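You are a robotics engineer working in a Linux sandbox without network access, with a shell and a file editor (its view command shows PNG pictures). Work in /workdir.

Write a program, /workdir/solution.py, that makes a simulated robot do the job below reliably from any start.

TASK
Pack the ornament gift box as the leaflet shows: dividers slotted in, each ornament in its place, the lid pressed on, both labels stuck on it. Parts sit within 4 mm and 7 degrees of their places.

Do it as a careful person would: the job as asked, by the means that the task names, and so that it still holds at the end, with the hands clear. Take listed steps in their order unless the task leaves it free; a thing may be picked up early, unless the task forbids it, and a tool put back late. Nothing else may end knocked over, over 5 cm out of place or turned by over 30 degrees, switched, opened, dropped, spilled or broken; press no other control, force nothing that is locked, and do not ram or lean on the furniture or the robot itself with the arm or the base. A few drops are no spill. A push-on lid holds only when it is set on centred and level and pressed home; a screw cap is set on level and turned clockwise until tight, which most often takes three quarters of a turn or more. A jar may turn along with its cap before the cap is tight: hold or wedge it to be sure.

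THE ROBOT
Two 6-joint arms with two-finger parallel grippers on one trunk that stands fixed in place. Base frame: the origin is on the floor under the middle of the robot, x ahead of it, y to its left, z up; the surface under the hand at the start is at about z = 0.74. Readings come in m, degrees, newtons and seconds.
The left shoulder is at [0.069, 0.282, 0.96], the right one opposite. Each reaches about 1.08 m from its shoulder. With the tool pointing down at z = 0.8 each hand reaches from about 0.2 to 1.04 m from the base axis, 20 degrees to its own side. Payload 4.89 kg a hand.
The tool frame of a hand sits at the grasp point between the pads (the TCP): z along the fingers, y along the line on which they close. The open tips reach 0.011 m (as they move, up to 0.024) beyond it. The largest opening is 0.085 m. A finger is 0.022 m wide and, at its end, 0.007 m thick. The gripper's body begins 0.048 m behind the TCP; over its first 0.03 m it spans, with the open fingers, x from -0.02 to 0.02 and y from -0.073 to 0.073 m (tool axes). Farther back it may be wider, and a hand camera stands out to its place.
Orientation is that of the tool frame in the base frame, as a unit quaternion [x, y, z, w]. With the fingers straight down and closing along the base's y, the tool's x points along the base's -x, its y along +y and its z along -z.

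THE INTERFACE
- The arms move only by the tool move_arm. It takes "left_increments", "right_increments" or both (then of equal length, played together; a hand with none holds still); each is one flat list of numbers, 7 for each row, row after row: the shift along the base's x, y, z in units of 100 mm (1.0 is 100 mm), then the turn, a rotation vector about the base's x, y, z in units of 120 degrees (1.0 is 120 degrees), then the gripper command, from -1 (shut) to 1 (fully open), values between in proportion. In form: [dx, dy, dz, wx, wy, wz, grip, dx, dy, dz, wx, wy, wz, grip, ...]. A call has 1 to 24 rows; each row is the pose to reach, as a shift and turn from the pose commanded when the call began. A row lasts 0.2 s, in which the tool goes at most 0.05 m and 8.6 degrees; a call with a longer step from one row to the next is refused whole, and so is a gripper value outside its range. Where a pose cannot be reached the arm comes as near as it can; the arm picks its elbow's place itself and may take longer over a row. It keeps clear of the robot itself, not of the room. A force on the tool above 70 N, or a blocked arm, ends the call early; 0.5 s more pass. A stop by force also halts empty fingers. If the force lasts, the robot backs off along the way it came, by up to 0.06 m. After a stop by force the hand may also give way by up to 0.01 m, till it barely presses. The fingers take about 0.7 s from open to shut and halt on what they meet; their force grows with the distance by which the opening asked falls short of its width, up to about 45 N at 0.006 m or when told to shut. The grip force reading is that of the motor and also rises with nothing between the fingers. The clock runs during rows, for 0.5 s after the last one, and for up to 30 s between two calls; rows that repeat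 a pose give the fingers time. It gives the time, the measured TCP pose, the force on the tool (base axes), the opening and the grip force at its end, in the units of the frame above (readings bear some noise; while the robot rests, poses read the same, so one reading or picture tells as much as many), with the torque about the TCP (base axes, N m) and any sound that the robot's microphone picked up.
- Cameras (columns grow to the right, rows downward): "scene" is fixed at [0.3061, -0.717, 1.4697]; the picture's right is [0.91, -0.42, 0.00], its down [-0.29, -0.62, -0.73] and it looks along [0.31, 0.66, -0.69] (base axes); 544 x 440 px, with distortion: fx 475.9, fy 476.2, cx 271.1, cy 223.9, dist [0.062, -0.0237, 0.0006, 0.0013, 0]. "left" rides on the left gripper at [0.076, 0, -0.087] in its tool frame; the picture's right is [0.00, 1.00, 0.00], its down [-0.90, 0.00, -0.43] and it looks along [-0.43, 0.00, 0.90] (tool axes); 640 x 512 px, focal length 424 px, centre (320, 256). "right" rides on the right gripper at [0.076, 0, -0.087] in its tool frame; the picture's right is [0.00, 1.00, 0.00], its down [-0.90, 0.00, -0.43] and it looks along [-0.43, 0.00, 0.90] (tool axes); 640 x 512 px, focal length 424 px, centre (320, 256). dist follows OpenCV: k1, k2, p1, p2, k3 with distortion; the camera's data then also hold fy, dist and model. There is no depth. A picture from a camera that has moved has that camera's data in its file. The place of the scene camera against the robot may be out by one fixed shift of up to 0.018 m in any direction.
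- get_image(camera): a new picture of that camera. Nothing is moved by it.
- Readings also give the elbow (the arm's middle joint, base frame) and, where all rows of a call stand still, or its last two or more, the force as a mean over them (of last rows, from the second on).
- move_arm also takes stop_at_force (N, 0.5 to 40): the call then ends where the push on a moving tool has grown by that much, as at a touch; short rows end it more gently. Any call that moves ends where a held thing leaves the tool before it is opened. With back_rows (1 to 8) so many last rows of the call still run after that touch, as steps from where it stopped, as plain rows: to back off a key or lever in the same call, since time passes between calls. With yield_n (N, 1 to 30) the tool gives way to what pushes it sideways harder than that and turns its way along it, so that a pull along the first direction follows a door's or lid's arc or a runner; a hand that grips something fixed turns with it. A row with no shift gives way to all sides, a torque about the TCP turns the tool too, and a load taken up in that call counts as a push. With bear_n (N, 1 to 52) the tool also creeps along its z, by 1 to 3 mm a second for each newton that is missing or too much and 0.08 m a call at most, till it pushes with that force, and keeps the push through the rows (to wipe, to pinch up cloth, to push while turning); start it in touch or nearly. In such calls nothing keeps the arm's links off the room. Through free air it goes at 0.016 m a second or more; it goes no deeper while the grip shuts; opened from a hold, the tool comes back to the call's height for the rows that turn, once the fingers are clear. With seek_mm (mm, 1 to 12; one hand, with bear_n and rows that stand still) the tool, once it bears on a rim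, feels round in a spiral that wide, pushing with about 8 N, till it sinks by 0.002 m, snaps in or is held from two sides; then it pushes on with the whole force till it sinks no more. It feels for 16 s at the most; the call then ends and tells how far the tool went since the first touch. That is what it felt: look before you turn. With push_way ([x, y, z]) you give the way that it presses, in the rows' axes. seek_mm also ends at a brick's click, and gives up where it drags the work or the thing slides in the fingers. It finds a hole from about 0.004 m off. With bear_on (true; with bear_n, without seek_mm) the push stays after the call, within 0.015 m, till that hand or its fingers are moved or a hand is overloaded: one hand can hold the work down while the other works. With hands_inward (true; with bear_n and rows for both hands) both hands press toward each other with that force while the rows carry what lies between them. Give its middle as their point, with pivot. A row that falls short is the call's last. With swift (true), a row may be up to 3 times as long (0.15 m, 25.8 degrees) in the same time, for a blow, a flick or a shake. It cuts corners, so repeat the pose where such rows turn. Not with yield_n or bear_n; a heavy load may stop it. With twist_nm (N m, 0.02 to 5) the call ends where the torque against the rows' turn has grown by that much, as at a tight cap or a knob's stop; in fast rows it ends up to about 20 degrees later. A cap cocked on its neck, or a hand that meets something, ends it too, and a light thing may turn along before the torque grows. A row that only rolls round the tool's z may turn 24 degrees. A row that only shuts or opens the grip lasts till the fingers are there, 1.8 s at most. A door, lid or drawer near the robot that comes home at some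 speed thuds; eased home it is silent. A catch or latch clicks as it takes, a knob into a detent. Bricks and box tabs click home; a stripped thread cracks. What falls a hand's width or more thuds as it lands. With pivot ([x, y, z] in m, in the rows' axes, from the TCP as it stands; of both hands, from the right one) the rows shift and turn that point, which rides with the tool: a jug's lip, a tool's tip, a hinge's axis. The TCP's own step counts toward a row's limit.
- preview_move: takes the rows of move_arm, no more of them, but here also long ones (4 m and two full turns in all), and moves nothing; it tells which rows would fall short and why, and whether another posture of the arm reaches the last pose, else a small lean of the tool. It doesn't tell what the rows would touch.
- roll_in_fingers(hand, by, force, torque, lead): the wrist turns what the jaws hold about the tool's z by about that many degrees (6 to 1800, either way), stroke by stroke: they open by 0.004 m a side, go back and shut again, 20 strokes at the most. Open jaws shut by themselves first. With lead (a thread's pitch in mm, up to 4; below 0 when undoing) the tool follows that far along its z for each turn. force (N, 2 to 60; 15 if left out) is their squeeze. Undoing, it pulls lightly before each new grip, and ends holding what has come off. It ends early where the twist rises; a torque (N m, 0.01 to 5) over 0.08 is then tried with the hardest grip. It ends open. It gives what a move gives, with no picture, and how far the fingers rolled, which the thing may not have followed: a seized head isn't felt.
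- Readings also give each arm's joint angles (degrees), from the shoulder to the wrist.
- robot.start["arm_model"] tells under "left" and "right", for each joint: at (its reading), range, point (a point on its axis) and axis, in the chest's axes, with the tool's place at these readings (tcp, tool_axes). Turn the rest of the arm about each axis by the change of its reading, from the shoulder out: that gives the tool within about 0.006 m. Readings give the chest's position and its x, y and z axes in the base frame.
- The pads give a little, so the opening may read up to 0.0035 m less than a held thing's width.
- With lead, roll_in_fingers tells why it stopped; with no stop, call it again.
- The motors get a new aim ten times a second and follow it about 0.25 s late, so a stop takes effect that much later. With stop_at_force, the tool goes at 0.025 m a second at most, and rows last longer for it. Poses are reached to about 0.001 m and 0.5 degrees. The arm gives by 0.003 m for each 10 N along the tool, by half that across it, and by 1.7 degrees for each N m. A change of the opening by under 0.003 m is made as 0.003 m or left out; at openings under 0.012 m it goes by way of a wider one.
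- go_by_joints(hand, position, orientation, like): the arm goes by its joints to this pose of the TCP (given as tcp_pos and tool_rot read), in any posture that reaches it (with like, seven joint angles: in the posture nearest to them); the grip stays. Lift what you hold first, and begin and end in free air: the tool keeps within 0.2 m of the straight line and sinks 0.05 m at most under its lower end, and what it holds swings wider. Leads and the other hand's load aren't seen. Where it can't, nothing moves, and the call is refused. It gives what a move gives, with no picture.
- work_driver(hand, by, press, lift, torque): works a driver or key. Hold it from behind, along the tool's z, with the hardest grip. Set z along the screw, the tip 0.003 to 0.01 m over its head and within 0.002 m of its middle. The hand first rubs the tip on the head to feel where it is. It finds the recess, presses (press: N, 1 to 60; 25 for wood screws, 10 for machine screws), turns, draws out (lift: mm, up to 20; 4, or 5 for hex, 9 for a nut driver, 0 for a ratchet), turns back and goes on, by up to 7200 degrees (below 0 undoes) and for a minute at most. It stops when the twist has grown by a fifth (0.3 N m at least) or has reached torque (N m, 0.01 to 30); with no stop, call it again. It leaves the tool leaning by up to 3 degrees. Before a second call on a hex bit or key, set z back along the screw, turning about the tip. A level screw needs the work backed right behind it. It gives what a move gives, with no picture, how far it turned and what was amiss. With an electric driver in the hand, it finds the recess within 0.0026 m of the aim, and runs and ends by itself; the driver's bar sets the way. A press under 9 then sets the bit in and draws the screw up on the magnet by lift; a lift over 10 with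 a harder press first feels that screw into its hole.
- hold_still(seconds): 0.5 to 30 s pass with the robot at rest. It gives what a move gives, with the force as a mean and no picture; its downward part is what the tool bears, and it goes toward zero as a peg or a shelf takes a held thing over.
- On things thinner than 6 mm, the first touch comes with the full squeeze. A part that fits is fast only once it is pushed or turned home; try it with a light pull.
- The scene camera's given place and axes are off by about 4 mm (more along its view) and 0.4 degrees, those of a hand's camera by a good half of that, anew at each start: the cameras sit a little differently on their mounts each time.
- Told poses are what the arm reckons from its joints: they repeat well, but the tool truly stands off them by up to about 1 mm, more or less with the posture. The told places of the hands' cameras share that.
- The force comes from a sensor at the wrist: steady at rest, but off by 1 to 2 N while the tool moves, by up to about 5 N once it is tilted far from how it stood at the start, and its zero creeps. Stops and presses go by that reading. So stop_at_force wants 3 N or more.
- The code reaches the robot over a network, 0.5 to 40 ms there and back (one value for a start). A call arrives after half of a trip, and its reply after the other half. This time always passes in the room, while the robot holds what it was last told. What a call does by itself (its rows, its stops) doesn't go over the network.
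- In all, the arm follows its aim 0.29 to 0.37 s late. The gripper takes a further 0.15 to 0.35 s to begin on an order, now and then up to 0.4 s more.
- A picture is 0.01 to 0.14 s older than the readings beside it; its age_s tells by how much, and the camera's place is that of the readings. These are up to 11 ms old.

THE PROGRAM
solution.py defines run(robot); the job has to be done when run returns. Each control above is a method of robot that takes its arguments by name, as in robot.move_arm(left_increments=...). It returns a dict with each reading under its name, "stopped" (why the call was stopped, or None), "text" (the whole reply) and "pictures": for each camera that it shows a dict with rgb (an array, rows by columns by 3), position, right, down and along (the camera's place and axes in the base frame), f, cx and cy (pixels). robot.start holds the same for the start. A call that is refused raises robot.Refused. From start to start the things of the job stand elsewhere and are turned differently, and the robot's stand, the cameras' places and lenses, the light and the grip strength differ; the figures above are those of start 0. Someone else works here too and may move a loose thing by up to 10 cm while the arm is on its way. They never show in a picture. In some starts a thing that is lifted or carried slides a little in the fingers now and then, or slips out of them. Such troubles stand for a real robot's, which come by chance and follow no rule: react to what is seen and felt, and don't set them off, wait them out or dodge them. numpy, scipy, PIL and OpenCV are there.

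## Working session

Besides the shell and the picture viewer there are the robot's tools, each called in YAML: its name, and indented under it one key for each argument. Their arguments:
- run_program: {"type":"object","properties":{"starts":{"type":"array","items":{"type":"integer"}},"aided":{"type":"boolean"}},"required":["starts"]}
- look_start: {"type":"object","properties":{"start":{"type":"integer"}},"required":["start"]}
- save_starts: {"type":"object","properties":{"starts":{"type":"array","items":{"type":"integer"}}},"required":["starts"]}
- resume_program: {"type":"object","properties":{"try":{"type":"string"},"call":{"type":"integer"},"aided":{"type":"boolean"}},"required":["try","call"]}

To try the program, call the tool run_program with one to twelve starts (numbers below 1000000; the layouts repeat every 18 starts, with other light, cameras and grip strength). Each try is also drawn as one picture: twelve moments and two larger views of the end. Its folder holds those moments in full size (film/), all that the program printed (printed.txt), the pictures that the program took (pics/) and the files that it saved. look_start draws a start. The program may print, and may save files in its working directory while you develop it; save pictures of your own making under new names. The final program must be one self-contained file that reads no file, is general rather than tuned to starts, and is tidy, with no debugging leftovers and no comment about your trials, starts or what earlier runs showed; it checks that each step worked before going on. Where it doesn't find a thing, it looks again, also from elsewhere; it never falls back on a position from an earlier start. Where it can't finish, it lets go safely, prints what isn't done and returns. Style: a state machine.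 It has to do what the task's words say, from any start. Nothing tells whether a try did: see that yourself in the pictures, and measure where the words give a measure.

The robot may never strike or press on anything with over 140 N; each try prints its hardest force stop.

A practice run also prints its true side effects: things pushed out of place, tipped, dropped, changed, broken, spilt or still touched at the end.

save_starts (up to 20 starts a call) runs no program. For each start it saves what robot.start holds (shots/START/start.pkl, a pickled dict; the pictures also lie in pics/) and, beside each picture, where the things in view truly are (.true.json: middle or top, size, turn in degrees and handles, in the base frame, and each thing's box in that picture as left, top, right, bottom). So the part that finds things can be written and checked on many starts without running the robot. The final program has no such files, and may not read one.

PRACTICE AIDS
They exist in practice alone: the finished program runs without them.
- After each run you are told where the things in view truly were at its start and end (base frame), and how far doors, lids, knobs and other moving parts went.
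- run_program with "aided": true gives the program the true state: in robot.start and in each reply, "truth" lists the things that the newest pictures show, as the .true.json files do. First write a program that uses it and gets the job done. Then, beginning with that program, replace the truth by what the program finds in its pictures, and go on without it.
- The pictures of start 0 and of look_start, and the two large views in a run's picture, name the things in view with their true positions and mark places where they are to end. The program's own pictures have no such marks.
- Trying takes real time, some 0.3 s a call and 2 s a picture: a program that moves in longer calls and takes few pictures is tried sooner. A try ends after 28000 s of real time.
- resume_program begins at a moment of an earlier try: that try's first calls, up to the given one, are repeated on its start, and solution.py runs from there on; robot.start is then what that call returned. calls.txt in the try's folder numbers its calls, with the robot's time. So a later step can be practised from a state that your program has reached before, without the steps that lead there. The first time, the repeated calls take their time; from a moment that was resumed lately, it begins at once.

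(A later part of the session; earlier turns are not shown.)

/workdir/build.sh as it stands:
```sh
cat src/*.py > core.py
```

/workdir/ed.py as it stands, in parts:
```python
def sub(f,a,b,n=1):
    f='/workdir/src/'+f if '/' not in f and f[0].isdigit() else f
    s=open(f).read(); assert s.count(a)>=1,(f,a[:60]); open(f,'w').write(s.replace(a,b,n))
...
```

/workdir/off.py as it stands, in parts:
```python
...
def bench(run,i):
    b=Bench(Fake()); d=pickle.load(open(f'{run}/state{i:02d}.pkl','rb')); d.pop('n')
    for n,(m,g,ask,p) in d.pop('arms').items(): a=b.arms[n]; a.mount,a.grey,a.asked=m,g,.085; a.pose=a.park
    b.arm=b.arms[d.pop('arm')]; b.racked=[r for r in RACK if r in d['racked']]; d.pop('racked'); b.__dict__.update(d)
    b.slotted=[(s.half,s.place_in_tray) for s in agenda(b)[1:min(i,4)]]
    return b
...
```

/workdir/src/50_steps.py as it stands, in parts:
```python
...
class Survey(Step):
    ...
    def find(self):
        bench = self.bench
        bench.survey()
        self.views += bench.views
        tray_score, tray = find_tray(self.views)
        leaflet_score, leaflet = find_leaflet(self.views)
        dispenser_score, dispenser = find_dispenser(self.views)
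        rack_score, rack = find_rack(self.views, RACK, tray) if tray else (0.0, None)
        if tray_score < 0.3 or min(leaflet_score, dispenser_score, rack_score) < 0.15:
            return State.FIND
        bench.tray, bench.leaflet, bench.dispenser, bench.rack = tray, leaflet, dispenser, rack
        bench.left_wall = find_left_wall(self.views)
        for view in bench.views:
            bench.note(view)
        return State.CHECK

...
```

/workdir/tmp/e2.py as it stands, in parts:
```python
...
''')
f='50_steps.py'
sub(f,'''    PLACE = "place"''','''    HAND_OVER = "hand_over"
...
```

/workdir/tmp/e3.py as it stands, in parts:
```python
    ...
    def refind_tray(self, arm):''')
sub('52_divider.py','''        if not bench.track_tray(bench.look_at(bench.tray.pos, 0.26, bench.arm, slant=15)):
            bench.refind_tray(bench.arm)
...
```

```bash
cd /workdir && cat src/60_lid.py && cat harness.py t_surv.py
```

```text
LID_ON = RIM + 0.0025       # height of its top when it is home
BOW_MIDDLE = 0.008          # over the lid's top


def fit_bow(view, point):
    return fit_ornament([view], "bow", Frame(point, 0.0), z_play=0.01)


class Lid(Step):
    """Takes the lid by its bow and presses it onto the tray."""

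    def __init__(self, bench):
        super().__init__(bench, "the lid")
        self.snapped = False
        self.attempts = 0

    def measure(self):
        """Looks closely at each red thing that may be the bow until the lid shows under one."""
        bench = self.bench
        places = [bench.lid.pos] if bench.lid else []
        bench.lid = None
        for _ in range(8):
            likely = [t for t in bench.things if t.kind == "bow" or (SHAPES[t.kind].colour == "red" and t.blur > 0.35)]
            if not places and not likely:
                return False
            wanted = None if places else min(likely, key=lambda t: t.frame.pos[1] - (t.kind == "bow"))
            view = bench.look_at(places.pop() if places else wanted.frame.pos, 0.3, slant=10)
            bench.things = [t for t in bench.things if t is not wanted]
            bench.note(view)
            for bow in [t for t in bench.things if t.kind == "bow" and t.blur < 0.4]:
                start = view.on_level(view.project(bow.frame.pos), LID_TOP + BOW_MIDDLE)
                share, frame = fit_lid(view, fit_bow(view, start)[1].pos, LID_TOP)
                if share > 0.35:
                    bench.lid = frame
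                    bench.things = [t for t in bench.things if length(flat(t.frame.pos - frame.pos)) > 0.05]
                    return True
                bow.blur = 0.41 + length(flat(view.pos - bow.frame.pos))
        return False

    def find(self):
        return State.PICK if self.measure() else State.SEARCH

    def goal(self, turned, height=0.0):
        return Frame(at_height(self.bench.tray.pos, LID_ON + height), self.bench.tray.yaw + turned)

    def plan(self):
        bench = self.bench
        clutter = bench.clutter(but=bench.lid)
        for lean in [np.zeros(3)] + [size * heading(way) for size in (10, 20, 30) for way in (0, 180, 90, 270)]:
            for arm in bench.nearer_first(bench.lid.pos):
                room, moves = bench.room(arm), []
                for twist, turned in itertools.product((90, 270, 0, 180), (0, 180)):
                    hold = Hold(tips_at((0, 0, 0.0025 + 0.0003 * length(lean)), twist, lean, 0.036))
                    pick, put = hold.pose(arm, bench.lid), hold.pose(arm, self.goal(turned))
                    if (self.grasp_gap(arm, pick, 0.06, 0.036, np.vstack([room, clutter])) >= 0
                            and bench.is_free(arm, [put, put.raised(0.07)], 0.036, room)):
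                        cost = abs(pick.yaw - put.yaw) + 0.5 * abs(put.yaw - arm.outward(put.pos)) + 200 * (twist % 180 == 0)
                        moves.append((cost, len(moves), Move(arm, pick, 0.06, hold, turn=turned), put))
                for _, _, move, put in sorted(moves):
                    if self.can_go(arm, move.pick.backed(0.05), put.raised(0.07)):
                        return move
        raise Trouble("no arm can take it")

    def pick(self):
        bench = self.bench
        self.move = move = self.plan()
        view = self.hover()
        share, bow = fit_bow(view, bench.lid.pos + BOW_MIDDLE * UP)
        if share < 0.5 or length(flat(bow.pos - bench.lid.pos)) > 0.004:
            bench.lid = None
            bench.note(view)
            return State.FIND
        share, frame = fit_outline([view], LID, home_in([view], LID, bench.lid, 0.003, 1.5)[1])
        move.pick = move.hold.pose(move.arm, frame if share > 0.25 else bench.lid)
        self.come_down()
        self.take(0.031, (0.032, 0.046), corners(span(0.1, 0.05), span(0.07, 0.035), (-0.015,)), 0.022)
        self.lift()
        bench.lid = None
        return State.PLACE

    def see_in_hand(self, view):
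        """Measures how it sits in the fingers: its place by the bow, its turn by its outline."""
        move = self.move
        frame = move.hold.frame(move.arm.actual)
        share, bow = fit_bow(view, frame.pos + BOW_MIDDLE * UP)
        if share > 0.7:
            frame = Frame(at_height(bow.pos, frame.pos[2]), frame.yaw)
        share, lined = fit_outline([view], LID, home_in([view], LID, frame, 0.001, 2.0)[1])
        move.hold = Hold.of(Frame(frame.pos, lined.yaw if share > 0.25 else frame.yaw), move.arm.actual)

    def hook_corner(self, level):
        """Dips one corner over the tray's, draws it up against the walls and levels off."""
        arm, tray = self.move.arm, self.bench.tray
        corner = (-1) ** self.attempts * np.array([1.0, 1.0, 0.0])
        outward, dip = spin(tray.yaw) @ corner, spin(tray.yaw) @ (corner * (0.9, 1.2, 0.0))
        tipped = replace(level, lean=np.subtract(level.lean, 1.5 * dip)).raised(0.006)
        arm.go(tipped.shifted(0.004 * outward + 0.008 * UP), step=0.003)
        if arm.touch(tipped.shifted(0.004 * outward), 4):
            raise Trouble("it caught on the tray's rim")
        arm.go(tipped.shifted(-0.0015 * outward), step=0.0005)
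        if arm.touch(level.shifted(-0.0015 * outward), 5):
            raise Trouble("it caught on the tray's rim")

    def place(self):
        move, arm = self.move, self.move.arm

        def pose(height):
            return move.hold.pose(arm, self.goal(move.turn, height))

        self.see_in_hand(self.show_tray(pose(0.07)))
        arm.go(pose(0.036), step=0.015, rest=2)
        view = arm.look()
        self.bench.track_tray(view)
        self.see_in_hand(view)
        self.attempts += 1
        if self.attempts > 1:
            self.hook_corner(pose(0.026))
        else:
            arm.go(pose(0.036), step=0.003)
        if arm.touch(arm.pose.at_height(pose(0.004).pos[2]), 4) and arm.pose.pos[2] > pose(0.007).pos[2]:
            raise Trouble("it caught on the tray's rim")
        weight = arm.force[2]
        for depth in np.arange(-0.002, 0.03, 0.0015):
            arm.follow(arm.pose.at_height(pose(-depth).pos[2]), step=0.002)
            self.snapped = "snap" in str(arm.reading.get("heard"))
            if self.snapped or arm.force[2] - weight > 52:
                break
        arm.follow(replace(arm.pose, pos=at_height(arm.pose.pos, max(arm.actual.pos[2], pose(0.0).pos[2]))), step=0.003)
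        arm.grip(0.06)
        arm.go(arm.pose.backed(0.05), step=0.015, rest=0)
        return State.CHECK

    def check(self):
        bench = self.bench
        view = bench.look_at(bench.tray.pos, 0.3, slant=10)
        if not bench.track_tray(view):
            bench.refind_tray(bench.arm)
            return State.CHECK
        share, bow = fit_bow(view, self.goal(0.0, BOW_MIDDLE).pos)
        if share < 0.4 or length(flat(bow.pos - bench.tray.pos)) > 0.008:
            bench.note(view)
            return State.FIND
        if not self.snapped:
            raise Trouble("it did not snap home")
        bench.lid = self.goal(0.0)
        return State.DONE


class Label(Step):
    """Peels a label off the dispenser and sticks it on the lid, while the other hand holds the box."""
    vital = False
    PLACES = ((-0.0683, -0.0522), (0.068, -0.0523))     # on the lid
    ROWS = (0.032, -0.032)                              # on the dispenser
    WIDTHS = (0.030, 0.025)
    STRIP = 0.0167          # a label bends at each third of its length

    def __init__(self, bench, name, index):
        super().__init__(bench, name)
        self.index = index
        self.outline = Outline([Edge(a, b, REDDER) for a, b, _ in sides(0.025, self.WIDTHS[index] / 2, 0.0)], 0.003)
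        self.carried = False

    def is_on_dispenser(self, view):
        spots = corners(span(0.008, 0.002) - 0.012, self.ROWS[self.index] + span(0.008, 0.002), (0.0,))
        bare = view.colours["lime"] | view.colours["olive"]
        return view.lookup(bare, view.project(self.bench.dispenser.place(spots))).mean() < 0.5

    def keep_facing(self, frame):
        """The dispenser's new frame, the same way round as before."""
        return Frame(frame.pos, frame.yaw + 180 * (abs(wrap(frame.yaw - self.bench.dispenser.yaw)) > 90))

    def find(self):
        bench = self.bench
        view = bench.look_at(bench.dispenser.pos, 0.24, slant=10)
        score, frame = find_dispenser([view])
        if score < 0.35:
            return State.SEARCH
        bench.dispenser = self.keep_facing(fit_outline([view], DISPENSER, frame)[1])
        if not self.is_on_dispenser(view):
            raise Trouble("it is neither on the dispenser nor in its place")
        return State.PICK

    def search(self):
        super().search()
        score, frame = find_dispenser(self.bench.views)
        if score > 0.15:
            self.bench.dispenser = self.keep_facing(frame)
        return State.FIND

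    def goal(self, index, turned):
        lid = Frame(at_height(self.bench.tray.pos, LID_ON), self.bench.tray.yaw + turned)
        return Frame(lid.place((*self.PLACES[index], 0.0)), lid.yaw)

    def laying(self, arm, index, turned, side):
        """Poses from over the lid down onto it. The finger tips end on an arc round the label's free end."""
        goal, radius = self.goal(index, turned), 2.1 * self.STRIP
        arc = [(radius * (1 - np.cos(angle)), radius * np.sin(angle), lean)
               for angle, lean in zip(np.radians([70, 50, 30, 18, 7]), (30, 30, 25, 12, 0))]
        return [arm.unwound(tips_at(goal.place((x - self.STRIP / 2, 0, z)), goal.yaw + side, lean * heading(goal.yaw)))
                for x, z, lean in [(arc[0][0], 0.06, 30)] + arc]

    def holding(self, arm, poses):
        """The pose in which the other hand holds the lid down, as far as can be from this one."""
        bench, other = self.bench, arm.partner
        blocks = np.vstack([bench.room(other, pose) for pose in poses[::2] + poses[-1:]] + [block(bench.lid, (0, 0, 0), (0, 0, 0), 0.026)])
        choices = []
        for x, y, way, yaw in itertools.product((-0.09, 0.0, 0.09), (-0.062, 0.062), range(0, 360, 45), (-90, 90, 180)):
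            pose = other.unwound(tips_at(at_height(bench.tray.place((x, y, 0)), LID_ON), way + yaw, 32 * heading(way)))
            gap = min(clearance(blocks, other.spheres(p, 0.0)) for p in (pose, pose.raised(0.04)))
            choices.append((-gap, len(choices), pose))
        return next((pose for gap, _, pose in sorted(choices) if gap < -0.012), None)

    def moves(self, index, turned):
        """The ways in which a label can be taken and laid."""
        bench, dispenser = self.bench, self.bench.dispenser
        for lean, arm, side in itertools.product((45, 38, 30), bench.nearer_first(dispenser.pos), (90, -90)):
            pick = arm.unwound(tips_at(dispenser.place((-0.0328, self.ROWS[index], 0.0005)), dispenser.yaw + side,
                                       lean * heading(dispenser.yaw)))
            poses = self.laying(arm, index, turned, side)
            if (bench.is_free(arm, [pick, pick.backed(0.03), pick.raised(0.05)] + poses, 0.046, bench.room(arm))
                    and self.holding(arm, poses) and self.can_go(arm, pick.backed(0.03), poses[0])):
                yield Move(arm, pick, 0.046 * np.cos(np.radians(lean)), Hold(Pose(np.zeros(3), side)), turn=turned)

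    def plan(self):
        bench = self.bench
        for turned in (0, 180) if bench.label_turn is None else (bench.label_turn,):
            if self.index == 1 or any(self.moves(1, turned)):
                for move in self.moves(self.index, turned):
                    bench.make_way(move.arm)
                    way = bench.route(move.arm, move.pick.backed(0.03), bench.room(move.arm))
                    if way and move.arm.reaches(*way, move.pick):
                        return move
        raise Trouble("no arm can take it")

    def pick(self):
        bench = self.bench
        self.move = move = self.plan()
        arm, bench.label_turn = move.arm, move.turn
        bench.measure_tray(arm)
        bench.travel(arm, move.pick.backed(0.03), opening=move.opening, rest=2)
        view = arm.look()
        share, frame = fit_outline([view], DISPENSER, bench.dispenser)
        if share < 0.3 or length(frame.pos - bench.dispenser.pos) > 0.002:
            return State.FIND
        if arm.touch(move.pick, 5):
            raise Trouble("the fingers met something on the way to it")
        arm.grip(0.0)
        arm.go(move.pick.raised(0.05), step=0.005)
        if self.is_on_dispenser(arm.look()):
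            raise Trouble("it did not come off the dispenser")
        self.carried = True
        return State.PLACE

    def place(self):
        bench, move, arm = self.bench, self.move, self.move.arm
        other, side = arm.partner, move.hold.tool.yaw
        bench.travel(arm, self.laying(arm, self.index, move.turn, side)[0], rest=2)
        measured = bench.tray
        if bench.track_tray(arm.look()) and length(bench.tray.pos - measured.pos) < 0.0045:
            bench.tray = measured
        else:
            bench.refind_tray(arm)
        poses, goal = self.laying(arm, self.index, move.turn, side), self.goal(self.index, move.turn)
        holding = self.holding(arm, poses)
        if holding is None:
            raise Trouble("the other hand cannot hold the box")
        bench.travel(arm, poses[0])
        bench.travel(other, holding.raised(0.02), arm.pose, opening=0.0, rest=3)
        if not other.touch(holding.raised(-0.01), 5):
            raise Trouble("the other hand did not meet the lid")
        other.bear_down(12)
        bench.arm = arm
        arm.go(poses[1], step=0.01, rest=0)
        arm.go(*poses[2:], step=0.003)
        self.carried = False
        for opening in (0.0, 0.011):
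            arm.grip(opening)
            arm.touch(poses[-1].raised(-0.012), 10, step=0.002)
            arm.follow(poses[-1].raised(-0.002), step=0.003)
        for opening in (0.016, 0.022, 0.028, 0.036, 0.046):
            arm.grip(opening)
        arm.go(arm.pose.raised(0.02), step=0.003)
        for opening in (0.027, 0.0):
            pressing = arm.unwound(tips_at(goal.pos, goal.yaw + side, opening=opening))
            arm.go(pressing.raised(0.012), opening=opening, rest=4)
            arm.touch(pressing.raised(-0.008), 10, step=0.002)
            arm.go(pressing.raised(0.012), step=0.003, rest=0)
        arm.go(arm.pose.at_height(CRUISE))
        other.go(holding.raised(0.03), step=0.004)
        return State.CHECK

    def check(self):
        bench = self.bench
        if bench.label_turn is None:
            return State.FIND
        goal = self.goal(self.index, bench.label_turn)
        for slant in (0, 25, 45):
            view = bench.look_at((goal.pos + at_height(bench.tray.pos, LID_ON)) / 2, 0.25, slant=slant)
            bench.track_tray(view)
            goal = self.goal(self.index, bench.label_turn)
            share, frame = home_in([view], self.outline, goal, 0.015, 12.0)
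            if share > 0.55:
                self.judge(length(frame.pos - goal.pos) / MM, wrap(frame.yaw - goal.yaw))
                self.seen = (share, goal.local(frame.pos) / MM, wrap(frame.yaw - goal.yaw))
                return State.DONE
        return State.FIND

    def recover(self):
        for arm in (self.bench.arm, self.bench.arm.partner):
            if arm.pose.pos[2] < CRUISE - 0.03:
                arm.follow(arm.pose.raised(0.03), step=0.006)
        return State.PLACE if self.carried else State.CHECK
# development wrapper: logs states, compares with truth when aided
import sys; sys.path.insert(0,'/workdir')
import core, pickle, time, traceback, os, json
from core import *
np.set_printoptions(precision=1,suppress=True,linewidth=200)
KIND={'red bauble':'red','gold bauble':'gold','red yarn ball':'yarn','gilded pine cone':'cone','berry sprig':'sprig','cinnamon bundle':'cinnamon'}
class Spy:
    def __init__(s,robot): s._r=robot; s.n=0; s.pics=0; s.truth=None; s.t=0; s.log=open('moves.txt','w')
    def __getattr__(s,k):
        v=getattr(s._r,k)
        if k in('move_arm','get_image','preview_move','hold_still'):
            def f(**kw):
                r=v(**kw); s.n+=1
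                if k=='get_image': s.truth=r.get('truth'); s.pics+=1
                if k=='move_arm':
                    s.t=r['time']
                    h='left' if 'left_increments' in kw else 'right'
                    if r['stopped'] and 'as much as was asked' not in r['stopped']: print('      !',s.n,r['stopped'][:90],'w %.1f'%(r[h+'_gripper_width']*1000))
                    print(s.n,h[0],'t%.0f'%s.t,np.array(r[h+'_tcp_pos'])*1000,'F',np.array(r[h+'_ft_force']),'T',np.array(r[h+'_wrist_torque'])*1000,'w %.1f'%(r[h+'_gripper_width']*1000),'rows',len(kw[h+'_increments'])//7,'stop',kw.get('stop_at_force'),(r['stopped'] or '')[:60],file=s.log,flush=True)
                    if r.get('heard'): print('      heard',s.n,r['heard'])
                return r
            return f
        return v
def tframe(x):
    k=KIND.get(x['name']); c=np.array(x['centre'],float)
    return Frame(c,x['yaw']-(90 if k in('cone','sprig') else 0))
def ttray(spy,b):
    t=[x for x in spy.truth or [] if 'kraft tray' in x['name']]
    return t and Frame(at_height(t[0]['centre'],RIM),b.tray.yaw+wrap(t[0]['yaw']-b.tray.yaw,180))
def run(robot,first=0,restore=None,hook=None,last=99,lost=None,drop=False,film=False):
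    spy=Spy(robot); S={}; real=sys.stdout; sys.stdout=open('log.txt','w',buffering=1)
    look=Arm.look
    def look2(a):
        v=look(a); v.call=spy.n; S['v']=v
        pickle.dump(dict(rgb=v.rgb.astype(np.uint8),f=v.f,cx=v.centre[0],cy=v.centre[1],position=v.told_pos,right=v.told_axes[:,0],down=v.told_axes[:,1],along=v.told_axes[:,2],opening=a.opening,mount=a.mount,grey=a.grey,truth=spy.truth,pose=(a.actual.pos,a.actual.yaw,a.actual.lean),tray=S['b'].tray and (S['b'].tray.pos,S['b'].tray.yaw),tag=S.get('tag')),open('v%04d.pkl'%spy.n,'wb'))
        return v
    Arm.look=look2
    play=Arm._play
    def play2(a,poses,opening,**kw):
        if film and S.get('tag',('',''))[1]=='place' and 'label' in S['tag'][0] and a is S['b'].arm and a.pose.pos[2]<.86 and S['b'].arm.partner.pose.pos[2]<.83:
            if len(poses)>8 and not kw:
                for k in range(0,len(poses),4):
                    r=play(a,poses[k:k+4],opening); a.look()
                return r
            r=play(a,poses,opening,**kw); a.look(); return r
        return play(a,poses,opening,**kw)
    Arm._play=play2
    ag=core.agenda
    def agenda2(b):
        S['b']=b; steps=ag(b)
        if restore:
            d=pickle.load(open(restore,'rb')); spy.n=d.pop('n')
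            for n,(m,g,ask,p) in d.pop('arms').items(): a=b.arms[n]; a.mount,a.grey,a.asked=m,g,ask; a.pose=pose_from(*a._measured(),p)
            b.arm=b.arms[d.pop('arm')]; b.racked=[r for r in RACK if r in d['racked']]; d.pop('racked'); b.__dict__.update(d)
        if restore: b.slotted=[(s.half,s.place_in_tray) for s in steps[1:min(first,4)]]
        if lost: b.racked=list(RACK[first:]); steps[first].frame=Frame(np.array([*lost,TABLE]),0.)
        if drop:
            for st in steps[1:4]:
                def place(st=st,f=st.place):
                    if hasattr(st,'dropped'): return f()
                    st.dropped=1; arm=st.move.arm; rng=np.random.default_rng(int(abs(b.tray.pos[0])*1e6)+len(b.racked))
                    goal=st.move.hold.pose(arm,b.in_tray(st.place_in_tray).moved((0,0,st.move.turn))).at_height(CRUISE-.02)
                    b.travel(arm,arm.pose.at_height(CRUISE).toward(goal,rng.uniform(.1,1)),rest=0); l=arm.load; arm.grip(.03); arm.grip(0.); arm.load=l
                    raise Trouble('test drop')
                st.place=place
        for i,st in enumerate(steps):
            st.i=i
            for name in [s.value for s in State if hasattr(st,s.value)]:
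                def wrapd(st=st,name=name,f=getattr(st,name)):
                    S['tag']=(st.name,name); print('--',st.name,name,file=spy.log); n0=spy.n; t0=time.process_time()
                    if name=='find' and not hasattr(st,'begun'):
                        st.begun=1; print('#%d %s  @%d t=%.0f'%(st.i,st.name,spy.n,spy.t))
                        d={k:v for k,v in b.__dict__.items() if k not in('arms','arm')}; d['n']=spy.n; d['arm']=b.arm.name; d['arms']={n:(a.mount,a.grey,a.asked,a.pose.yaw) for n,a in b.arms.items()}
                        if st.i: pickle.dump({**d,'views':[slim(v) for v in b.views]},open('state%02d.pkl'%st.i,'wb'))
                    try: r=f()
                    finally: pass
                    o=''
                    m=st.move
                    if name=='pick' and m: o+=' %s lean %.0f yaw %.0f open %.0f w %.1f %s'%(m.arm.name,length(m.pick.lean),m.pick.yaw,m.opening*1000,m.arm.opening*1000,'ASIDE' if m.aside else '')
                    if name=='find' and isinstance(st,Divider) and st.slot not in b.racked and st.frame:
                        c=st.frame.place((0,0,-.018)); xs=[x for x in spy.truth or [] if x['name'].endswith(' divider')]
                        o+=' LOOSE p%.0f r%.0f z%.0f'%(st.frame.pitch,st.frame.roll,(c[2]-TABLE)*1000)
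                        if xs: x=min(xs,key=lambda x:length(c-x['centre'])); o+=' e%.1f t%d'%(length(c-x['centre'])*1000,x['tilt'])
                    if name=='check' and getattr(st,'lying',None): o+=' err %s'%np.array(st.error())
                    if st.i==0 and name=='check': o+=' %s %s lid %s'%(b.arms['left'].mount,b.arms['right'].mount,b.lid)
                    if name=='check' and hasattr(st,'seen'): o+=' seen %.2f %s %.1f'%st.seen
                    T=b.tray and ttray(spy,b)
                    if T and name in('check','place'):
                        o+=' trayerr %s'%np.r_[T.local(b.tray.pos)[:2]*1000,b.tray.yaw-T.yaw]
                        if isinstance(st,Ornament) and name=='check':
                            g=b.in_tray(st.place_in_tray); G=Frame(T.place((*st.place_in_tray[:2],0)),T.yaw+st.place_in_tray[3]); sg=np.array([1,np.sign(st.place_in_tray[1])])
                            xs=[x for x in spy.truth if KIND.get(x['name'])==st.kind and length(flat(G.local(x['centre'])))<.03]
                            for x in xs: o+=' TRUE %s tilt %s'%(np.r_[((x['centre']-G.pos)@spin(T.yaw))[:2]*1000*sg,0 if st.kind in BALLS else wrap(tframe(x).yaw-G.yaw,180 if st.kind=='cinnamon' else 360)],x['tilt'])
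                    if hook: o+=hook(st,name,r,spy,S) or ''
                    print('   %s>%s @%d cpu %.0f%s'%(name,r.value,spy.n,time.process_time()-t0,o))
                    return r
                setattr(st,name,wrapd)
        return steps[first:last+1]
    core.agenda=agenda2
    try: core.run(spy)
    except Exception: traceback.print_exc(file=sys.stdout)
    finally: core.agenda=ag; Arm.look=look; Arm._play=play
    print('calls',spy.n,'pics',spy.pics,'t',spy.t); sys.stdout=real; L=open('log.txt').read().splitlines(); print('\n'.join(L[-2:])[-400:])
def slim(v):
    import copy; w=copy.copy(v); w.__dict__.pop('colours',None); w.rgb=v.rgb.astype(np.uint8); return w
from viz import *
import os,sys
def survey(R,k=0):
    ns=[int(f[1:5]) for f in sorted(os.listdir(R)) if f[0]=='v' and f.endswith('pkl')]
    V=[lv(R,n) for n in ns[6*k:6*k+6]]
    L=V[1:3]; Rr=[V[0]]+V[3:]
    for S in (L,Rr):
        g=table_grey(S)
        for v in S: v.grey=g
    return V
if __name__=='__main__':
  for R,k in [(f'runs/052_start{s}',0) for s in (0,1,2,4,5,8)]+[('runs/052_start5',1),('runs/052_start5',2)]+[(f'runs/053_start{s}',0) for s in range(9,15)]:
    V=survey(R,k); t=find_tray(V); o=R[-7:]+' %d'%k
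    for n,(s,f),O in (('tray',t,TRAY_ROUGH),('leaf',find_leaflet(V),LEAFLET),('disp',find_dispenser(V),DISPENSER),('rack',find_rack(V,RACK,t[1]),rack_outline(RACK))):
        o+=' | %s %.2f %.2f'%(n,s,max(O.score([v],f.pos[None],f.axes,0.001)[0] for v in V))
        if n in('leaf','rack'): o+=' (%.3f %.3f %.0f)'%(f.pos[0],f.pos[1],f.yaw)
    print(o,flush=True)
```

```bash
cd /workdir && sh build.sh && time python3 t_surv.py; cat viz.py off.py sm.py ed.py | head -150
```

```text
_start0 0 | tray 0.32 0.52 | leaf 0.28 0.56 (0.898 -0.038 -1) | disp 0.25 0.53 | rack 0.26 0.42 (0.832 -0.015 -88)
_start1 0 | tray 0.45 0.68 | leaf 0.33 0.54 (0.950 -0.014 1) | disp 0.27 0.47 | rack 0.28 0.48 (0.873 -0.062 -99)
_start2 0 | tray 0.37 0.66 | leaf 0.36 0.61 (0.790 0.022 0) | disp 0.31 0.51 | rack 0.34 0.60 (0.702 -0.011 -74)
_start4 0 | tray 0.37 0.61 | leaf 0.15 0.40 (0.987 -0.030 2) | disp 0.18 0.28 | rack 0.21 0.47 (0.932 -0.062 -90)
_start5 0 | tray 0.43 0.60 | leaf 0.15 0.38 (0.999 -0.028 -0) | disp 0.39 0.52 | rack 0.25 0.44 (0.928 -0.006 -86)
_start8 0 | tray 0.37 0.60 | leaf 0.25 0.52 (0.942 -0.028 0) | disp 0.27 0.42 | rack 0.21 0.46 (0.860 -0.056 -78)
_start5 1 | tray 0.38 0.61 | leaf 0.08 0.31 (0.978 0.023 2) | disp 0.30 0.50 | rack 0.17 0.32 (0.928 -0.007 -87)
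_start5 2 | tray 0.42 0.60 | leaf 0.17 0.33 (0.995 -0.025 0) | disp 0.40 0.52 | rack 0.25 0.45 (0.928 -0.007 -86)
_start9 0 | tray 0.39 0.63 | leaf 0.29 0.53 (0.900 -0.021 -2) | disp 0.36 0.51 | rack 0.30 0.45 (0.805 -0.134 -107)
start10 0 | tray 0.33 0.60 | leaf 0.26 0.51 (0.946 0.023 -0) | disp 0.25 0.51 | rack 0.25 0.50 (0.849 0.034 -111)
start11 0 | tray 0.32 0.63 | leaf 0.26 0.53 (0.795 -0.024 0) | disp 0.33 0.53 | rack 0.32 0.60 (0.702 -0.056 -70)
start12 0 | tray 0.39 0.60 | leaf 0.31 0.55 (0.891 -0.027 -0) | disp 0.29 0.53 | rack 0.35 0.57 (0.779 -0.059 -57)
start13 0 | tray 0.37 0.57 | leaf 0.29 0.52 (0.946 0.075 -0) | disp 0.39 0.56 | rack 0.25 0.48 (0.813 0.023 -107)
start14 0 | tray 0.39 0.60 | leaf 0.28 0.46 (0.947 -0.026 0) | disp 0.33 0.51 | rack 0.27 0.47 (0.885 -0.027 -89)
from core import *
from geo import lp,gam
def overlay(v,O,f,measure=None,sc=1.5):
    measure=measure or measure_edges
    m=measure(v,O,f); e=misfit(v,O,f,m)
    im=np.clip(cv2.resize(gam(v.rgb[:,:,::-1],0.7)*(0.6+0.4*v.clear[...,None]),None,fx=sc,fy=sc,interpolation=cv2.INTER_CUBIC),0,255).astype(np.uint8)
    px,_,_,seen=O.in_view(v,f.pos,f.axes)
    for p in px[seen]: cv2.circle(im,tuple(((p+.5)*sc-.5).round().astype(int)),1,(255,0,0),-1)
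    for p,x in zip(m[1],e): cv2.circle(im,tuple(((p+.5)*sc-.5).round().astype(int)),1,(0,255,0) if abs(x)<.8 else (0,0,255),-1)
    return im
def sheet(ims,n,f='tmp/a.png'):
    ims=list(ims)
    while len(ims)%n: ims.append(ims[0]*0)
    cv2.imwrite(f,np.vstack([np.hstack(ims[i:i+n]) for i in range(0,len(ims),n)]))
import pickle,glob
np.set_printoptions(precision=3,suppress=True,linewidth=200)
def lv(run,n):
    d=pickle.load(open(glob.glob(f'/workdir/runs/{run:03d}_*')[0]+f'/v{n:04d}.pkl','rb')) if isinstance(run,int) else pickle.load(open(f'{run}/v{n:04d}.pkl','rb'))
    v=View(d,d['opening'],d['mount'],d['grey']); v.d=d; v.truth=d['truth']; v.pose=Pose(*d['pose']); v.tray=d['tray'] and Frame(*d['tray']); return v
def ttray(v):
    t=[x for x in v.truth or [] if 'kraft tray' in x['name']]
    return t and Frame(at_height(t[0]['centre'],RIM),v.tray.yaw+wrap(t[0]['yaw']-v.tray.yaw,180))
def plain(v,sc=1.0): return np.clip(cv2.resize(gam(v.rgb[:,:,::-1],0.7),None,fx=sc,fy=sc,interpolation=cv2.INTER_CUBIC),0,255).astype(np.uint8)
def dots(im,v,pts,col=(0,255,0),sc=1.0,r=1):
    for p in v.project(np.atleast_2d(pts)): cv2.circle(im,tuple(((p+.5)*sc-.5).round().astype(int)),r,col,-1)
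    return im
from viz import *
import tools_m
KIND={'red bauble':'red','gold bauble':'gold','red yarn ball':'yarn','gilded pine cone':'cone','berry sprig':'sprig','cinnamon bundle':'cinnamon'}
class Fake:
    def __init__(s,st=0): s.start=tools_m.load(st)
def bench(run,i):
    b=Bench(Fake()); d=pickle.load(open(f'{run}/state{i:02d}.pkl','rb')); d.pop('n')
    for n,(m,g,ask,p) in d.pop('arms').items(): a=b.arms[n]; a.mount,a.grey,a.asked=m,g,.085; a.pose=a.park
    b.arm=b.arms[d.pop('arm')]; b.racked=[r for r in RACK if r in d['racked']]; d.pop('racked'); b.__dict__.update(d)
    b.slotted=[(s.half,s.place_in_tray) for s in agenda(b)[1:min(i,4)]]
    return b
def worst(blocks,sph):
    if sph is None: return None
    local = (sph[:, :3] - blocks[:, None, :3]) @ blocks[:, 3:12].reshape(-1, 3, 3)
    beyond = np.abs(local) - blocks[:, None, 12:15]
    d = np.linalg.norm(np.maximum(beyond, 0), axis=-1) + np.minimum(beyond.max(-1), 0)- blocks[:, 15:] - sph[:, 3]
    i,j=np.unravel_index(d.argmin(),d.shape); return round(d.min()*1000,1),'blk',blocks[i][[0,1,2,12,13,14,15]],'sph',j,sph[j]
import re,glob,sys
for d in sorted(glob.glob('/workdir/runs/%03d_*'%int(sys.argv[1].split(':')[0])),key=lambda d:int(d.split('start')[1])):
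    if ':' in sys.argv[1] and not d.endswith('start'+sys.argv[1].split(':')[1]): continue
    out=[]
    for blk in open(d+'/log.txt').read().split('\n#'):
        i=blk.lstrip('#').split()[0]; o=[]
        done=[l for l in blk.splitlines() if 'check>done' in l]
        if done:
            m=re.search(r'TRUE \[([^]]*)\] tilt (\d+)',done[0]) or re.search(r'seen \S+ \[([^]]*)\] (\S+)',done[0]) or re.search(r'err \[([^]]*)\]()',done[0].replace('trayerr',''))
            if m: o.append(','.join('%.0f'%float(x) for x in m[1].split()[:2])+(' y%.0f'%float(m[1].split()[2]) if abs(float(m[1].split()[2]))>2.5 else '')+(' t'+m[2] if i in('8','9','10','11') and m[2] and abs(int(m[2])-50)>3 or i in('12','13','14','15') and m[2] not in('0','') else ''))
        else: o.append('FAIL')
        for k,c in (('A','set_aside>'),('C','correct>'),('S','search>'),('F','>find')):
            n=blk.count(c)-(blk.count('set_aside>find')+blk.count('search>find') if k=='F' else 0)
            if n>(k=='C'): o.append(k+str(n))
        tr=[re.sub(r'^the [\w ]+: ','',l)[:42] for l in blk.splitlines() if l.startswith('the ')]
        o+=['<%s>'%t+('x%d'%tr.count(t) if tr.count(t)>1 else '') for t in dict.fromkeys(tr)]
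        if 'left the tool' in blk: o.append('LEFT%d'%blk.count('left the tool'))
        if 'passed its limit' in blk or 'blocked' in blk: o.append('HIT')
        if 'Traceback' in blk: o.append('CRASH')
        if o: out.append(i+':'+' '.join(o))
    print(d.split('/')[-1],' | '.join(out))
def sub(f,a,b,n=1):
    f='/workdir/src/'+f if '/' not in f and f[0].isdigit() else f
    s=open(f).read(); assert s.count(a)>=1,(f,a[:60]); open(f,'w').write(s.replace(a,b,n))
def cut(f,a,b,new):
    f='/workdir/src/'+f if '/' not in f and f[0].isdigit() else f
    s=open(f).read(); i=s.index(a); j=s.index(b,i) if b else len(s); open(f,'w').write(s[:i]+new+s[j:])
real	3m24.933s
user	3m23.763s
sys	0m6.405s
```

```bash
cd /workdir && python3 - <<'E'
from ed import *
sub('50_steps.py','if tray_score < 0.3 or min(leaflet_score, dispenser_score, rack_score) < 0.15:','if tray_score < 0.25 or min(leaflet_score, dispenser_score, rack_score) < 0.11:')
sub('52_divider.py','if score > 0.15:\n            bench.rack','if score > 0.13:\n            bench.rack')
sub('60_lid.py','if score > 0.15:\n            self.bench.dispenser','if score > 0.12:\n            self.bench.dispenser')
E
sh sol.sh "last=3,drop=True"; cat solution.py
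```

```text
import sys; sys.path.insert(0,'/workdir')
import harness
def run(robot): harness.run(robot,last=3,drop=True)
```

run_program:
  starts: [0,3,4,7,10,13]
  aided: true

```text
start 0: the program ran to its end; ended at 420 s after 191 calls; force stops 0; side effects: none; picture: runs/057_start0/film.png
truly, at the start (base frame, m): large kraft tray middle [0.674, -0.017, 0.762], turned -93.0 degrees; long divider middle [0.795, -0.017, 0.764], turned -89.0 degrees; short divider middle [0.829, -0.016, 0.764], turned -89.0 degrees; short divider middle [0.863, -0.015, 0.764], turned -89.0 degrees; red bauble middle [0.613, 0.172, 0.764], turned 70.0 degrees; red bauble middle [0.479, 0.311, 0.76], turned 46.0 degrees; gold bauble middle [0.717, 0.26, 0.764], turned -2.0 degrees; gold bauble middle [0.827, 0.187, 0.764], turned -169.0 degrees; red yarn ball middle [0.83, 0.093, 0.756], turned 101.0 degrees; red yarn ball middle [0.407, 0.286, 0.756], turned -175.0 degrees; gilded pine cone middle [0.731, 0.325, 0.759], turned -180.0 degrees; gilded pine cone middle [0.732, 0.205, 0.759], turned 0.0 degrees; berry sprig middle [0.717, 0.413, 0.757], turned 57.0 degrees; cinnamon bundle middle [0.845, 0.329, 0.756], turned -90.0 degrees; berry sprig middle [0.509, 0.053, 0.754], turned 179.0 degrees; cinnamon bundle middle [1.006, 0.342, 0.752], turned -86.0 degrees
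truly, at the end (base frame, m): large kraft tray middle [0.656, -0.013, 0.762], turned -99.0 degrees; long divider middle [0.655, -0.013, 0.772], turned -99.0 degrees; short divider middle [0.664, 0.043, 0.766], turned -7.0 degrees; short divider middle [0.392, -0.082, 0.741], turned -122.0 degrees; red bauble middle [0.613, 0.172, 0.764], turned 70.0 degrees; red bauble middle [0.479, 0.311, 0.76], turned 46.0 degrees; gold bauble middle [0.827, 0.187, 0.764], turned -169.0 degrees; red yarn ball middle [0.83, 0.093, 0.756], turned 101.0 degrees; red yarn ball middle [0.407, 0.286, 0.756], turned -175.0 degrees; gilded pine cone middle [0.732, 0.205, 0.759], turned 0.0 degrees; cinnamon bundle middle [0.845, 0.329, 0.756], turned -90.0 degrees; berry sprig middle [0.509, 0.053, 0.754], turned 179.0 degrees; cinnamon bundle middle [1.006, 0.342, 0.752], turned -86.0 degrees; striped price label middle [0.473, -0.164, 0.78], turned 19.0 degrees; plain caution label middle [0.494, -0.224, 0.78], turned 19.0 degrees; clear rosette lid middle [0.672, -0.35, 0.766], turned -94.0 degrees
Not done: the second short divider (the right arm has no free way)
calls 191 pics 41 t 419.8

start 3: the program ran to its end; ended at 348 s after 153 calls; force stops 1, the hardest at 70 N; side effects: none; picture: runs/057_start3/film.png
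truly, at the start (base frame, m): large kraft tray middle [0.437, -0.062, 0.762], turned 95.0 degrees; long divider middle [0.659, -0.07, 0.764], turned -90.0 degrees; short divider middle [0.693, -0.07, 0.764], turned -90.0 degrees; short divider middle [0.727, -0.07, 0.764], turned -90.0 degrees; red bauble middle [0.377, 0.151, 0.76], turned 170.0 degrees; red bauble middle [0.598, 0.032, 0.76], turned -106.0 degrees; gold bauble middle [0.73, 0.046, 0.76], turned -179.0 degrees; gold bauble middle [0.74, 0.16, 0.764], turned 3.0 degrees; red yarn ball middle [0.427, 0.336, 0.756], turned -38.0 degrees; red yarn ball middle [0.718, 0.253, 0.76], turned -147.0 degrees; gilded pine cone middle [0.623, 0.32, 0.759], turned 180.0 degrees; gilded pine cone middle [0.623, 0.2, 0.759], turned 0.0 degrees; berry sprig middle [0.654, 0.407, 0.757], turned -150.0 degrees; cinnamon bundle middle [0.79, 0.402, 0.754], turned 58.0 degrees; berry sprig middle [0.524, 0.389, 0.758], turned -22.0 degrees; cinnamon bundle middle [0.876, 0.25, 0.752], turned -34.0 degrees
truly, at the end (base frame, m): large kraft tray middle [0.437, -0.062, 0.762], turned 95.0 degrees; long divider middle [0.587, -0.063, 0.741], turned -73.0 degrees; short divider middle [0.694, -0.07, 0.764], turned -90.0 degrees; short divider middle [0.728, -0.07, 0.764], turned -90.0 degrees; red bauble middle [0.377, 0.151, 0.76], turned 170.0 degrees; red bauble middle [0.629, 0.079, 0.756], turned 29.0 degrees; gold bauble middle [0.73, 0.046, 0.76], turned -179.0 degrees; gold bauble middle [0.74, 0.16, 0.764], turned 3.0 degrees; red yarn ball middle [0.427, 0.336, 0.756], turned -38.0 degrees; red yarn ball middle [0.718, 0.253, 0.76], turned -147.0 degrees; gilded pine cone middle [0.623, 0.32, 0.759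], turned 180.0 degrees; gilded pine cone middle [0.623, 0.2, 0.759], turned 0.0 degrees; berry sprig middle [0.654, 0.407, 0.757], turned -150.0 degrees; cinnamon bundle middle [0.79, 0.402, 0.754], turned 58.0 degrees; berry sprig middle [0.524, 0.389, 0.758], turned -22.0 degrees; cinnamon bundle middle [0.876, 0.25, 0.752], turned -34.0 degrees
Not done: the long divider (the fingers closed to 32.4 mm); the first short divider; the second short divider
calls 153 pics 42 t 347.9

start 4: the program ran to its end; ended at 266 s after 96 calls; force stops 0; side effects: none; picture: runs/057_start4/film.png
truly, at the start (base frame, m): large kraft tray middle [0.58, -0.016, 0.762], turned -130.0 degrees; long divider middle [0.894, -0.064, 0.764], turned -90.0 degrees; short divider middle [0.928, -0.064, 0.764], turned -90.0 degrees; short divider middle [0.962, -0.064, 0.764], turned -90.0 degrees; red bauble middle [0.552, 0.286, 0.76], turned 63.0 degrees; red bauble middle [0.726, 0.196, 0.764], turned 8.0 degrees; gold bauble middle [0.784, 0.003, 0.76], turned 159.0 degrees; gold bauble middle [0.81, 0.098, 0.76], turned -7.0 degrees; red yarn ball middle [0.557, 0.189, 0.756], turned -68.0 degrees; red yarn ball middle [0.729, 0.39, 0.76], turned 122.0 degrees; gilded pine cone middle [0.815, 0.37, 0.759], turned 178.0 degrees; gilded pine cone middle [0.811, 0.25, 0.759], turned -2.0 degrees; berry sprig middle [0.638, 0.401, 0.757], turned 46.0 degrees; cinnamon bundle middle [1.117, 0.328, 0.752], turned -97.0 degrees; berry sprig middle [1.03, 0.25, 0.754], turned 27.0 degrees; cinnamon bundle middle [0.913, 0.184, 0.756], turned -153.0 degrees
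truly, at the end (base frame, m): large kraft tray middle [0.58, -0.016, 0.762], turned -130.0 degrees; long divider middle [0.697, -0.052, 0.741], turned -130.0 degrees; short divider middle [0.928, -0.064, 0.764], turned -90.0 degrees; short divider middle [0.962, -0.064, 0.764], turned -90.0 degrees; red bauble middle [0.552, 0.286, 0.76], turned 63.0 degrees; red bauble middle [0.726, 0.196, 0.764], turned 8.0 degrees; gold bauble middle [0.784, 0.003, 0.76], turned 159.0 degrees; gold bauble middle [0.81, 0.098, 0.76], turned -7.0 degrees; red yarn ball middle [0.557, 0.189, 0.756], turned -68.0 degrees; red yarn ball middle [0.729, 0.39, 0.76], turned 122.0 degrees; gilded pine cone middle [0.815, 0.37, 0.759], turned 178.0 degrees; gilded pine cone middle [0.811, 0.25, 0.759], turned -2.0 degrees; berry sprig middle [0.638, 0.401, 0.757], turned 46.0 degrees; cinnamon bundle middle [1.117, 0.328, 0.752], turned -97.0 degrees; berry sprig middle [1.03, 0.25, 0.754], turned 27.0 degrees; cinnamon bundle middle [0.913, 0.184, 0.756], turned -153.0 degrees
Not done: the long divider (no arm can take it); the first short divider; the second short divider
calls 96 pics 37 t 265.8

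start 7: the program ran to its end; ended at 449 s after 201 calls; force stops 0; side effects: none; picture: runs/057_start7/film.png
truly, at the start (base frame, m): large kraft tray middle [0.67, 0.025, 0.762], turned -90.0 degrees; long divider middle [0.794, 0.014, 0.764], turned -95.0 degrees; short divider middle [0.828, 0.011, 0.764], turned -95.0 degrees; short divider middle [0.862, 0.009, 0.764], turned -95.0 degrees; red bauble middle [0.493, 0.402, 0.76], turned -143.0 degrees; red bauble middle [0.663, 0.25, 0.766], turned -90.0 degrees; gold bauble middle [0.409, 0.154, 0.76], turned -32.0 degrees; gold bauble middle [0.643, 0.189, 0.764], turned -60.0 degrees; red yarn ball middle [0.824, 0.358, 0.76], turned 122.0 degrees; red yarn ball middle [0.831, 0.427, 0.76], turned 52.0 degrees; gilded pine cone middle [0.723, 0.37, 0.759], turned 180.0 degrees; gilded pine cone middle [0.723, 0.25, 0.759], turned 0.0 degrees; berry sprig middle [0.527, 0.071, 0.754], turned 9.0 degrees; cinnamon bundle middle [0.737, 0.506, 0.752], turned 39.0 degrees; berry sprig middle [0.817, 0.24, 0.758], turned 97.0 degrees; cinnamon bundle middle [0.994, 0.297, 0.752], turned 141.0 degrees
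truly, at the end (base frame, m): large kraft tray middle [0.67, 0.027, 0.762], turned -90.0 degrees; long divider middle [0.669, 0.027, 0.762], turned -90.0 degrees; short divider middle [0.669, 0.084, 0.762], turned 0.0 degrees; short divider middle [0.469, 0.002, 0.741], turned -106.0 degrees; red bauble middle [0.493, 0.402, 0.76], turned -143.0 degrees; red bauble middle [0.663, 0.25, 0.766], turned -90.0 degrees; gold bauble middle [0.409, 0.154, 0.76], turned -32.0 degrees; gold bauble middle [0.643, 0.189, 0.764], turned -60.0 degrees; red yarn ball middle [0.824, 0.358, 0.76], turned 122.0 degrees; red yarn ball middle [0.831, 0.427, 0.76], turned 52.0 degrees; gilded pine cone middle [0.723, 0.37, 0.759], turned 180.0 degrees; gilded pine cone middle [0.723, 0.25, 0.759], turned 0.0 degrees; berry sprig middle [0.527, 0.071, 0.754], turned 9.0 degrees; cinnamon bundle middle [0.737, 0.506, 0.752], turned 39.0 degrees; berry sprig middle [0.817, 0.24, 0.758], turned 97.0 degrees; cinnamon bundle middle [0.994, 0.297, 0.752], turned 141.0 degrees
Not done: the second short divider (the right arm has no free way)
calls 201 pics 41 t 448.7

start 10: the program ran to its end; ended at 380 s after 184 calls; force stops 0; side effects: none; picture: runs/057_start10/film.png
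truly, at the start (base frame, m): large kraft tray middle [0.525, -0.004, 0.762], turned 124.0 degrees; long divider middle [0.814, 0.046, 0.764], turned -111.0 degrees; short divider middle [0.846, 0.034, 0.764], turned -111.0 degrees; short divider middle [0.878, 0.022, 0.764], turned -111.0 degrees; red bauble middle [0.514, 0.184, 0.76], turned -7.0 degrees; red bauble middle [0.738, -0.014, 0.76], turned 80.0 degrees; gold bauble middle [0.907, 0.21, 0.764], turned -176.0 degrees; gold bauble middle [0.729, 0.133, 0.76], turned 116.0 degrees; red yarn ball middle [0.849, 0.233, 0.76], turned 60.0 degrees; red yarn ball middle [1.006, 0.402, 0.756], turned 176.0 degrees; gilded pine cone middle [0.773, 0.37, 0.759], turned 180.0 degrees; gilded pine cone middle [0.773, 0.25, 0.759], turned 0.0 degrees; berry sprig middle [0.775, 0.462, 0.757], turned -170.0 degrees; cinnamon bundle middle [0.624, 0.433, 0.756], turned -2.0 degrees; berry sprig middle [1.003, 0.325, 0.754], turned -111.0 degrees; cinnamon bundle middle [0.926, 0.47, 0.752], turned -163.0 degrees
truly, at the end (base frame, m): large kraft tray middle [0.526, -0.004, 0.762], turned 124.0 degrees; long divider middle [0.526, -0.003, 0.762], turned -56.0 degrees; short divider middle [0.494, 0.045, 0.762], turned -146.0 degrees; short divider middle [0.557, -0.05, 0.762], turned -146.0 degrees; red bauble middle [0.514, 0.184, 0.76], turned -7.0 degrees; red bauble middle [0.738, -0.014, 0.76], turned 80.0 degrees; gold bauble middle [0.907, 0.21, 0.764], turned -176.0 degrees; gold bauble middle [0.729, 0.133, 0.76], turned 116.0 degrees; red yarn ball middle [0.849, 0.233, 0.76], turned 60.0 degrees; red yarn ball middle [1.006, 0.402, 0.756], turned 176.0 degrees; gilded pine cone middle [0.773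, 0.37, 0.759], turned 180.0 degrees; gilded pine cone middle [0.773, 0.25, 0.759], turned 0.0 degrees; berry sprig middle [0.775, 0.462, 0.757], turned -170.0 degrees; cinnamon bundle middle [0.624, 0.433, 0.756], turned -2.0 degrees; berry sprig middle [1.003, 0.325, 0.754], turned -111.0 degrees; cinnamon bundle middle [0.926, 0.47, 0.752], turned -163.0 degrees
The box is packed.
calls 184 pics 43 t 380.0

start 13: the program ran to its end; ended at 433 s after 213 calls; force stops 0; side effects: none; picture: runs/057_start13/film.png
truly, at the start (base frame, m): large kraft tray middle [0.621, 0.005, 0.762], turned 77.0 degrees; long divider middle [0.78, 0.03, 0.764], turned -106.0 degrees; short divider middle [0.813, 0.02, 0.764], turned -106.0 degrees; short divider middle [0.846, 0.011, 0.764], turned -106.0 degrees; red bauble middle [0.659, 0.482, 0.764], turned 12.0 degrees; red bauble middle [0.482, 0.218, 0.76], turned -92.0 degrees; gold bauble middle [0.718, 0.179, 0.76], turned -129.0 degrees; gold bauble middle [0.736, 0.472, 0.764], turned -173.0 degrees; red yarn ball middle [0.573, 0.517, 0.756], turned 41.0 degrees; red yarn ball middle [0.635, 0.344, 0.76], turned -179.0 degrees; gilded pine cone middle [0.773, 0.42, 0.759], turned 180.0 degrees; gilded pine cone middle [0.773, 0.3, 0.759], turned 0.0 degrees; berry sprig middle [0.615, 0.176, 0.754], turned 77.0 degrees; cinnamon bundle middle [0.953, 0.466, 0.754], turned -21.0 degrees; berry sprig middle [0.869, 0.265, 0.758], turned 57.0 degrees; cinnamon bundle middle [0.982, 0.365, 0.752], turned -119.0 degrees
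truly, at the end (base frame, m): large kraft tray middle [0.621, 0.007, 0.762], turned 77.0 degrees; long divider middle [0.621, 0.007, 0.762], turned -103.0 degrees; short divider middle [0.634, 0.063, 0.762], turned -13.0 degrees; short divider middle [0.608, -0.048, 0.762], turned -13.0 degrees; red bauble middle [0.659, 0.482, 0.764], turned 12.0 degrees; red bauble middle [0.482, 0.218, 0.76], turned -92.0 degrees; gold bauble middle [0.718, 0.179, 0.76], turned -129.0 degrees; gold bauble middle [0.736, 0.472, 0.764], turned -173.0 degrees; red yarn ball middle [0.573, 0.517, 0.756], turned 41.0 degrees; red yarn ball middle [0.635, 0.344, 0.76], turned -179.0 degrees; gilded pine cone middle [0.773, 0.42, 0.759], turned 180.0 degrees; gilded pine cone middle [0.773, 0.3, 0.759], turned 0.0 degrees; berry sprig middle [0.615, 0.176, 0.754], turned 77.0 degrees; cinnamon bundle middle [0.953, 0.466, 0.754], turned -21.0 degrees; berry sprig middle [0.869, 0.265, 0.758], turned 57.0 degrees; cinnamon bundle middle [0.982, 0.365, 0.752], turned -119.0 degrees
The box is packed.
calls 213 pics 43 t 433.4
```

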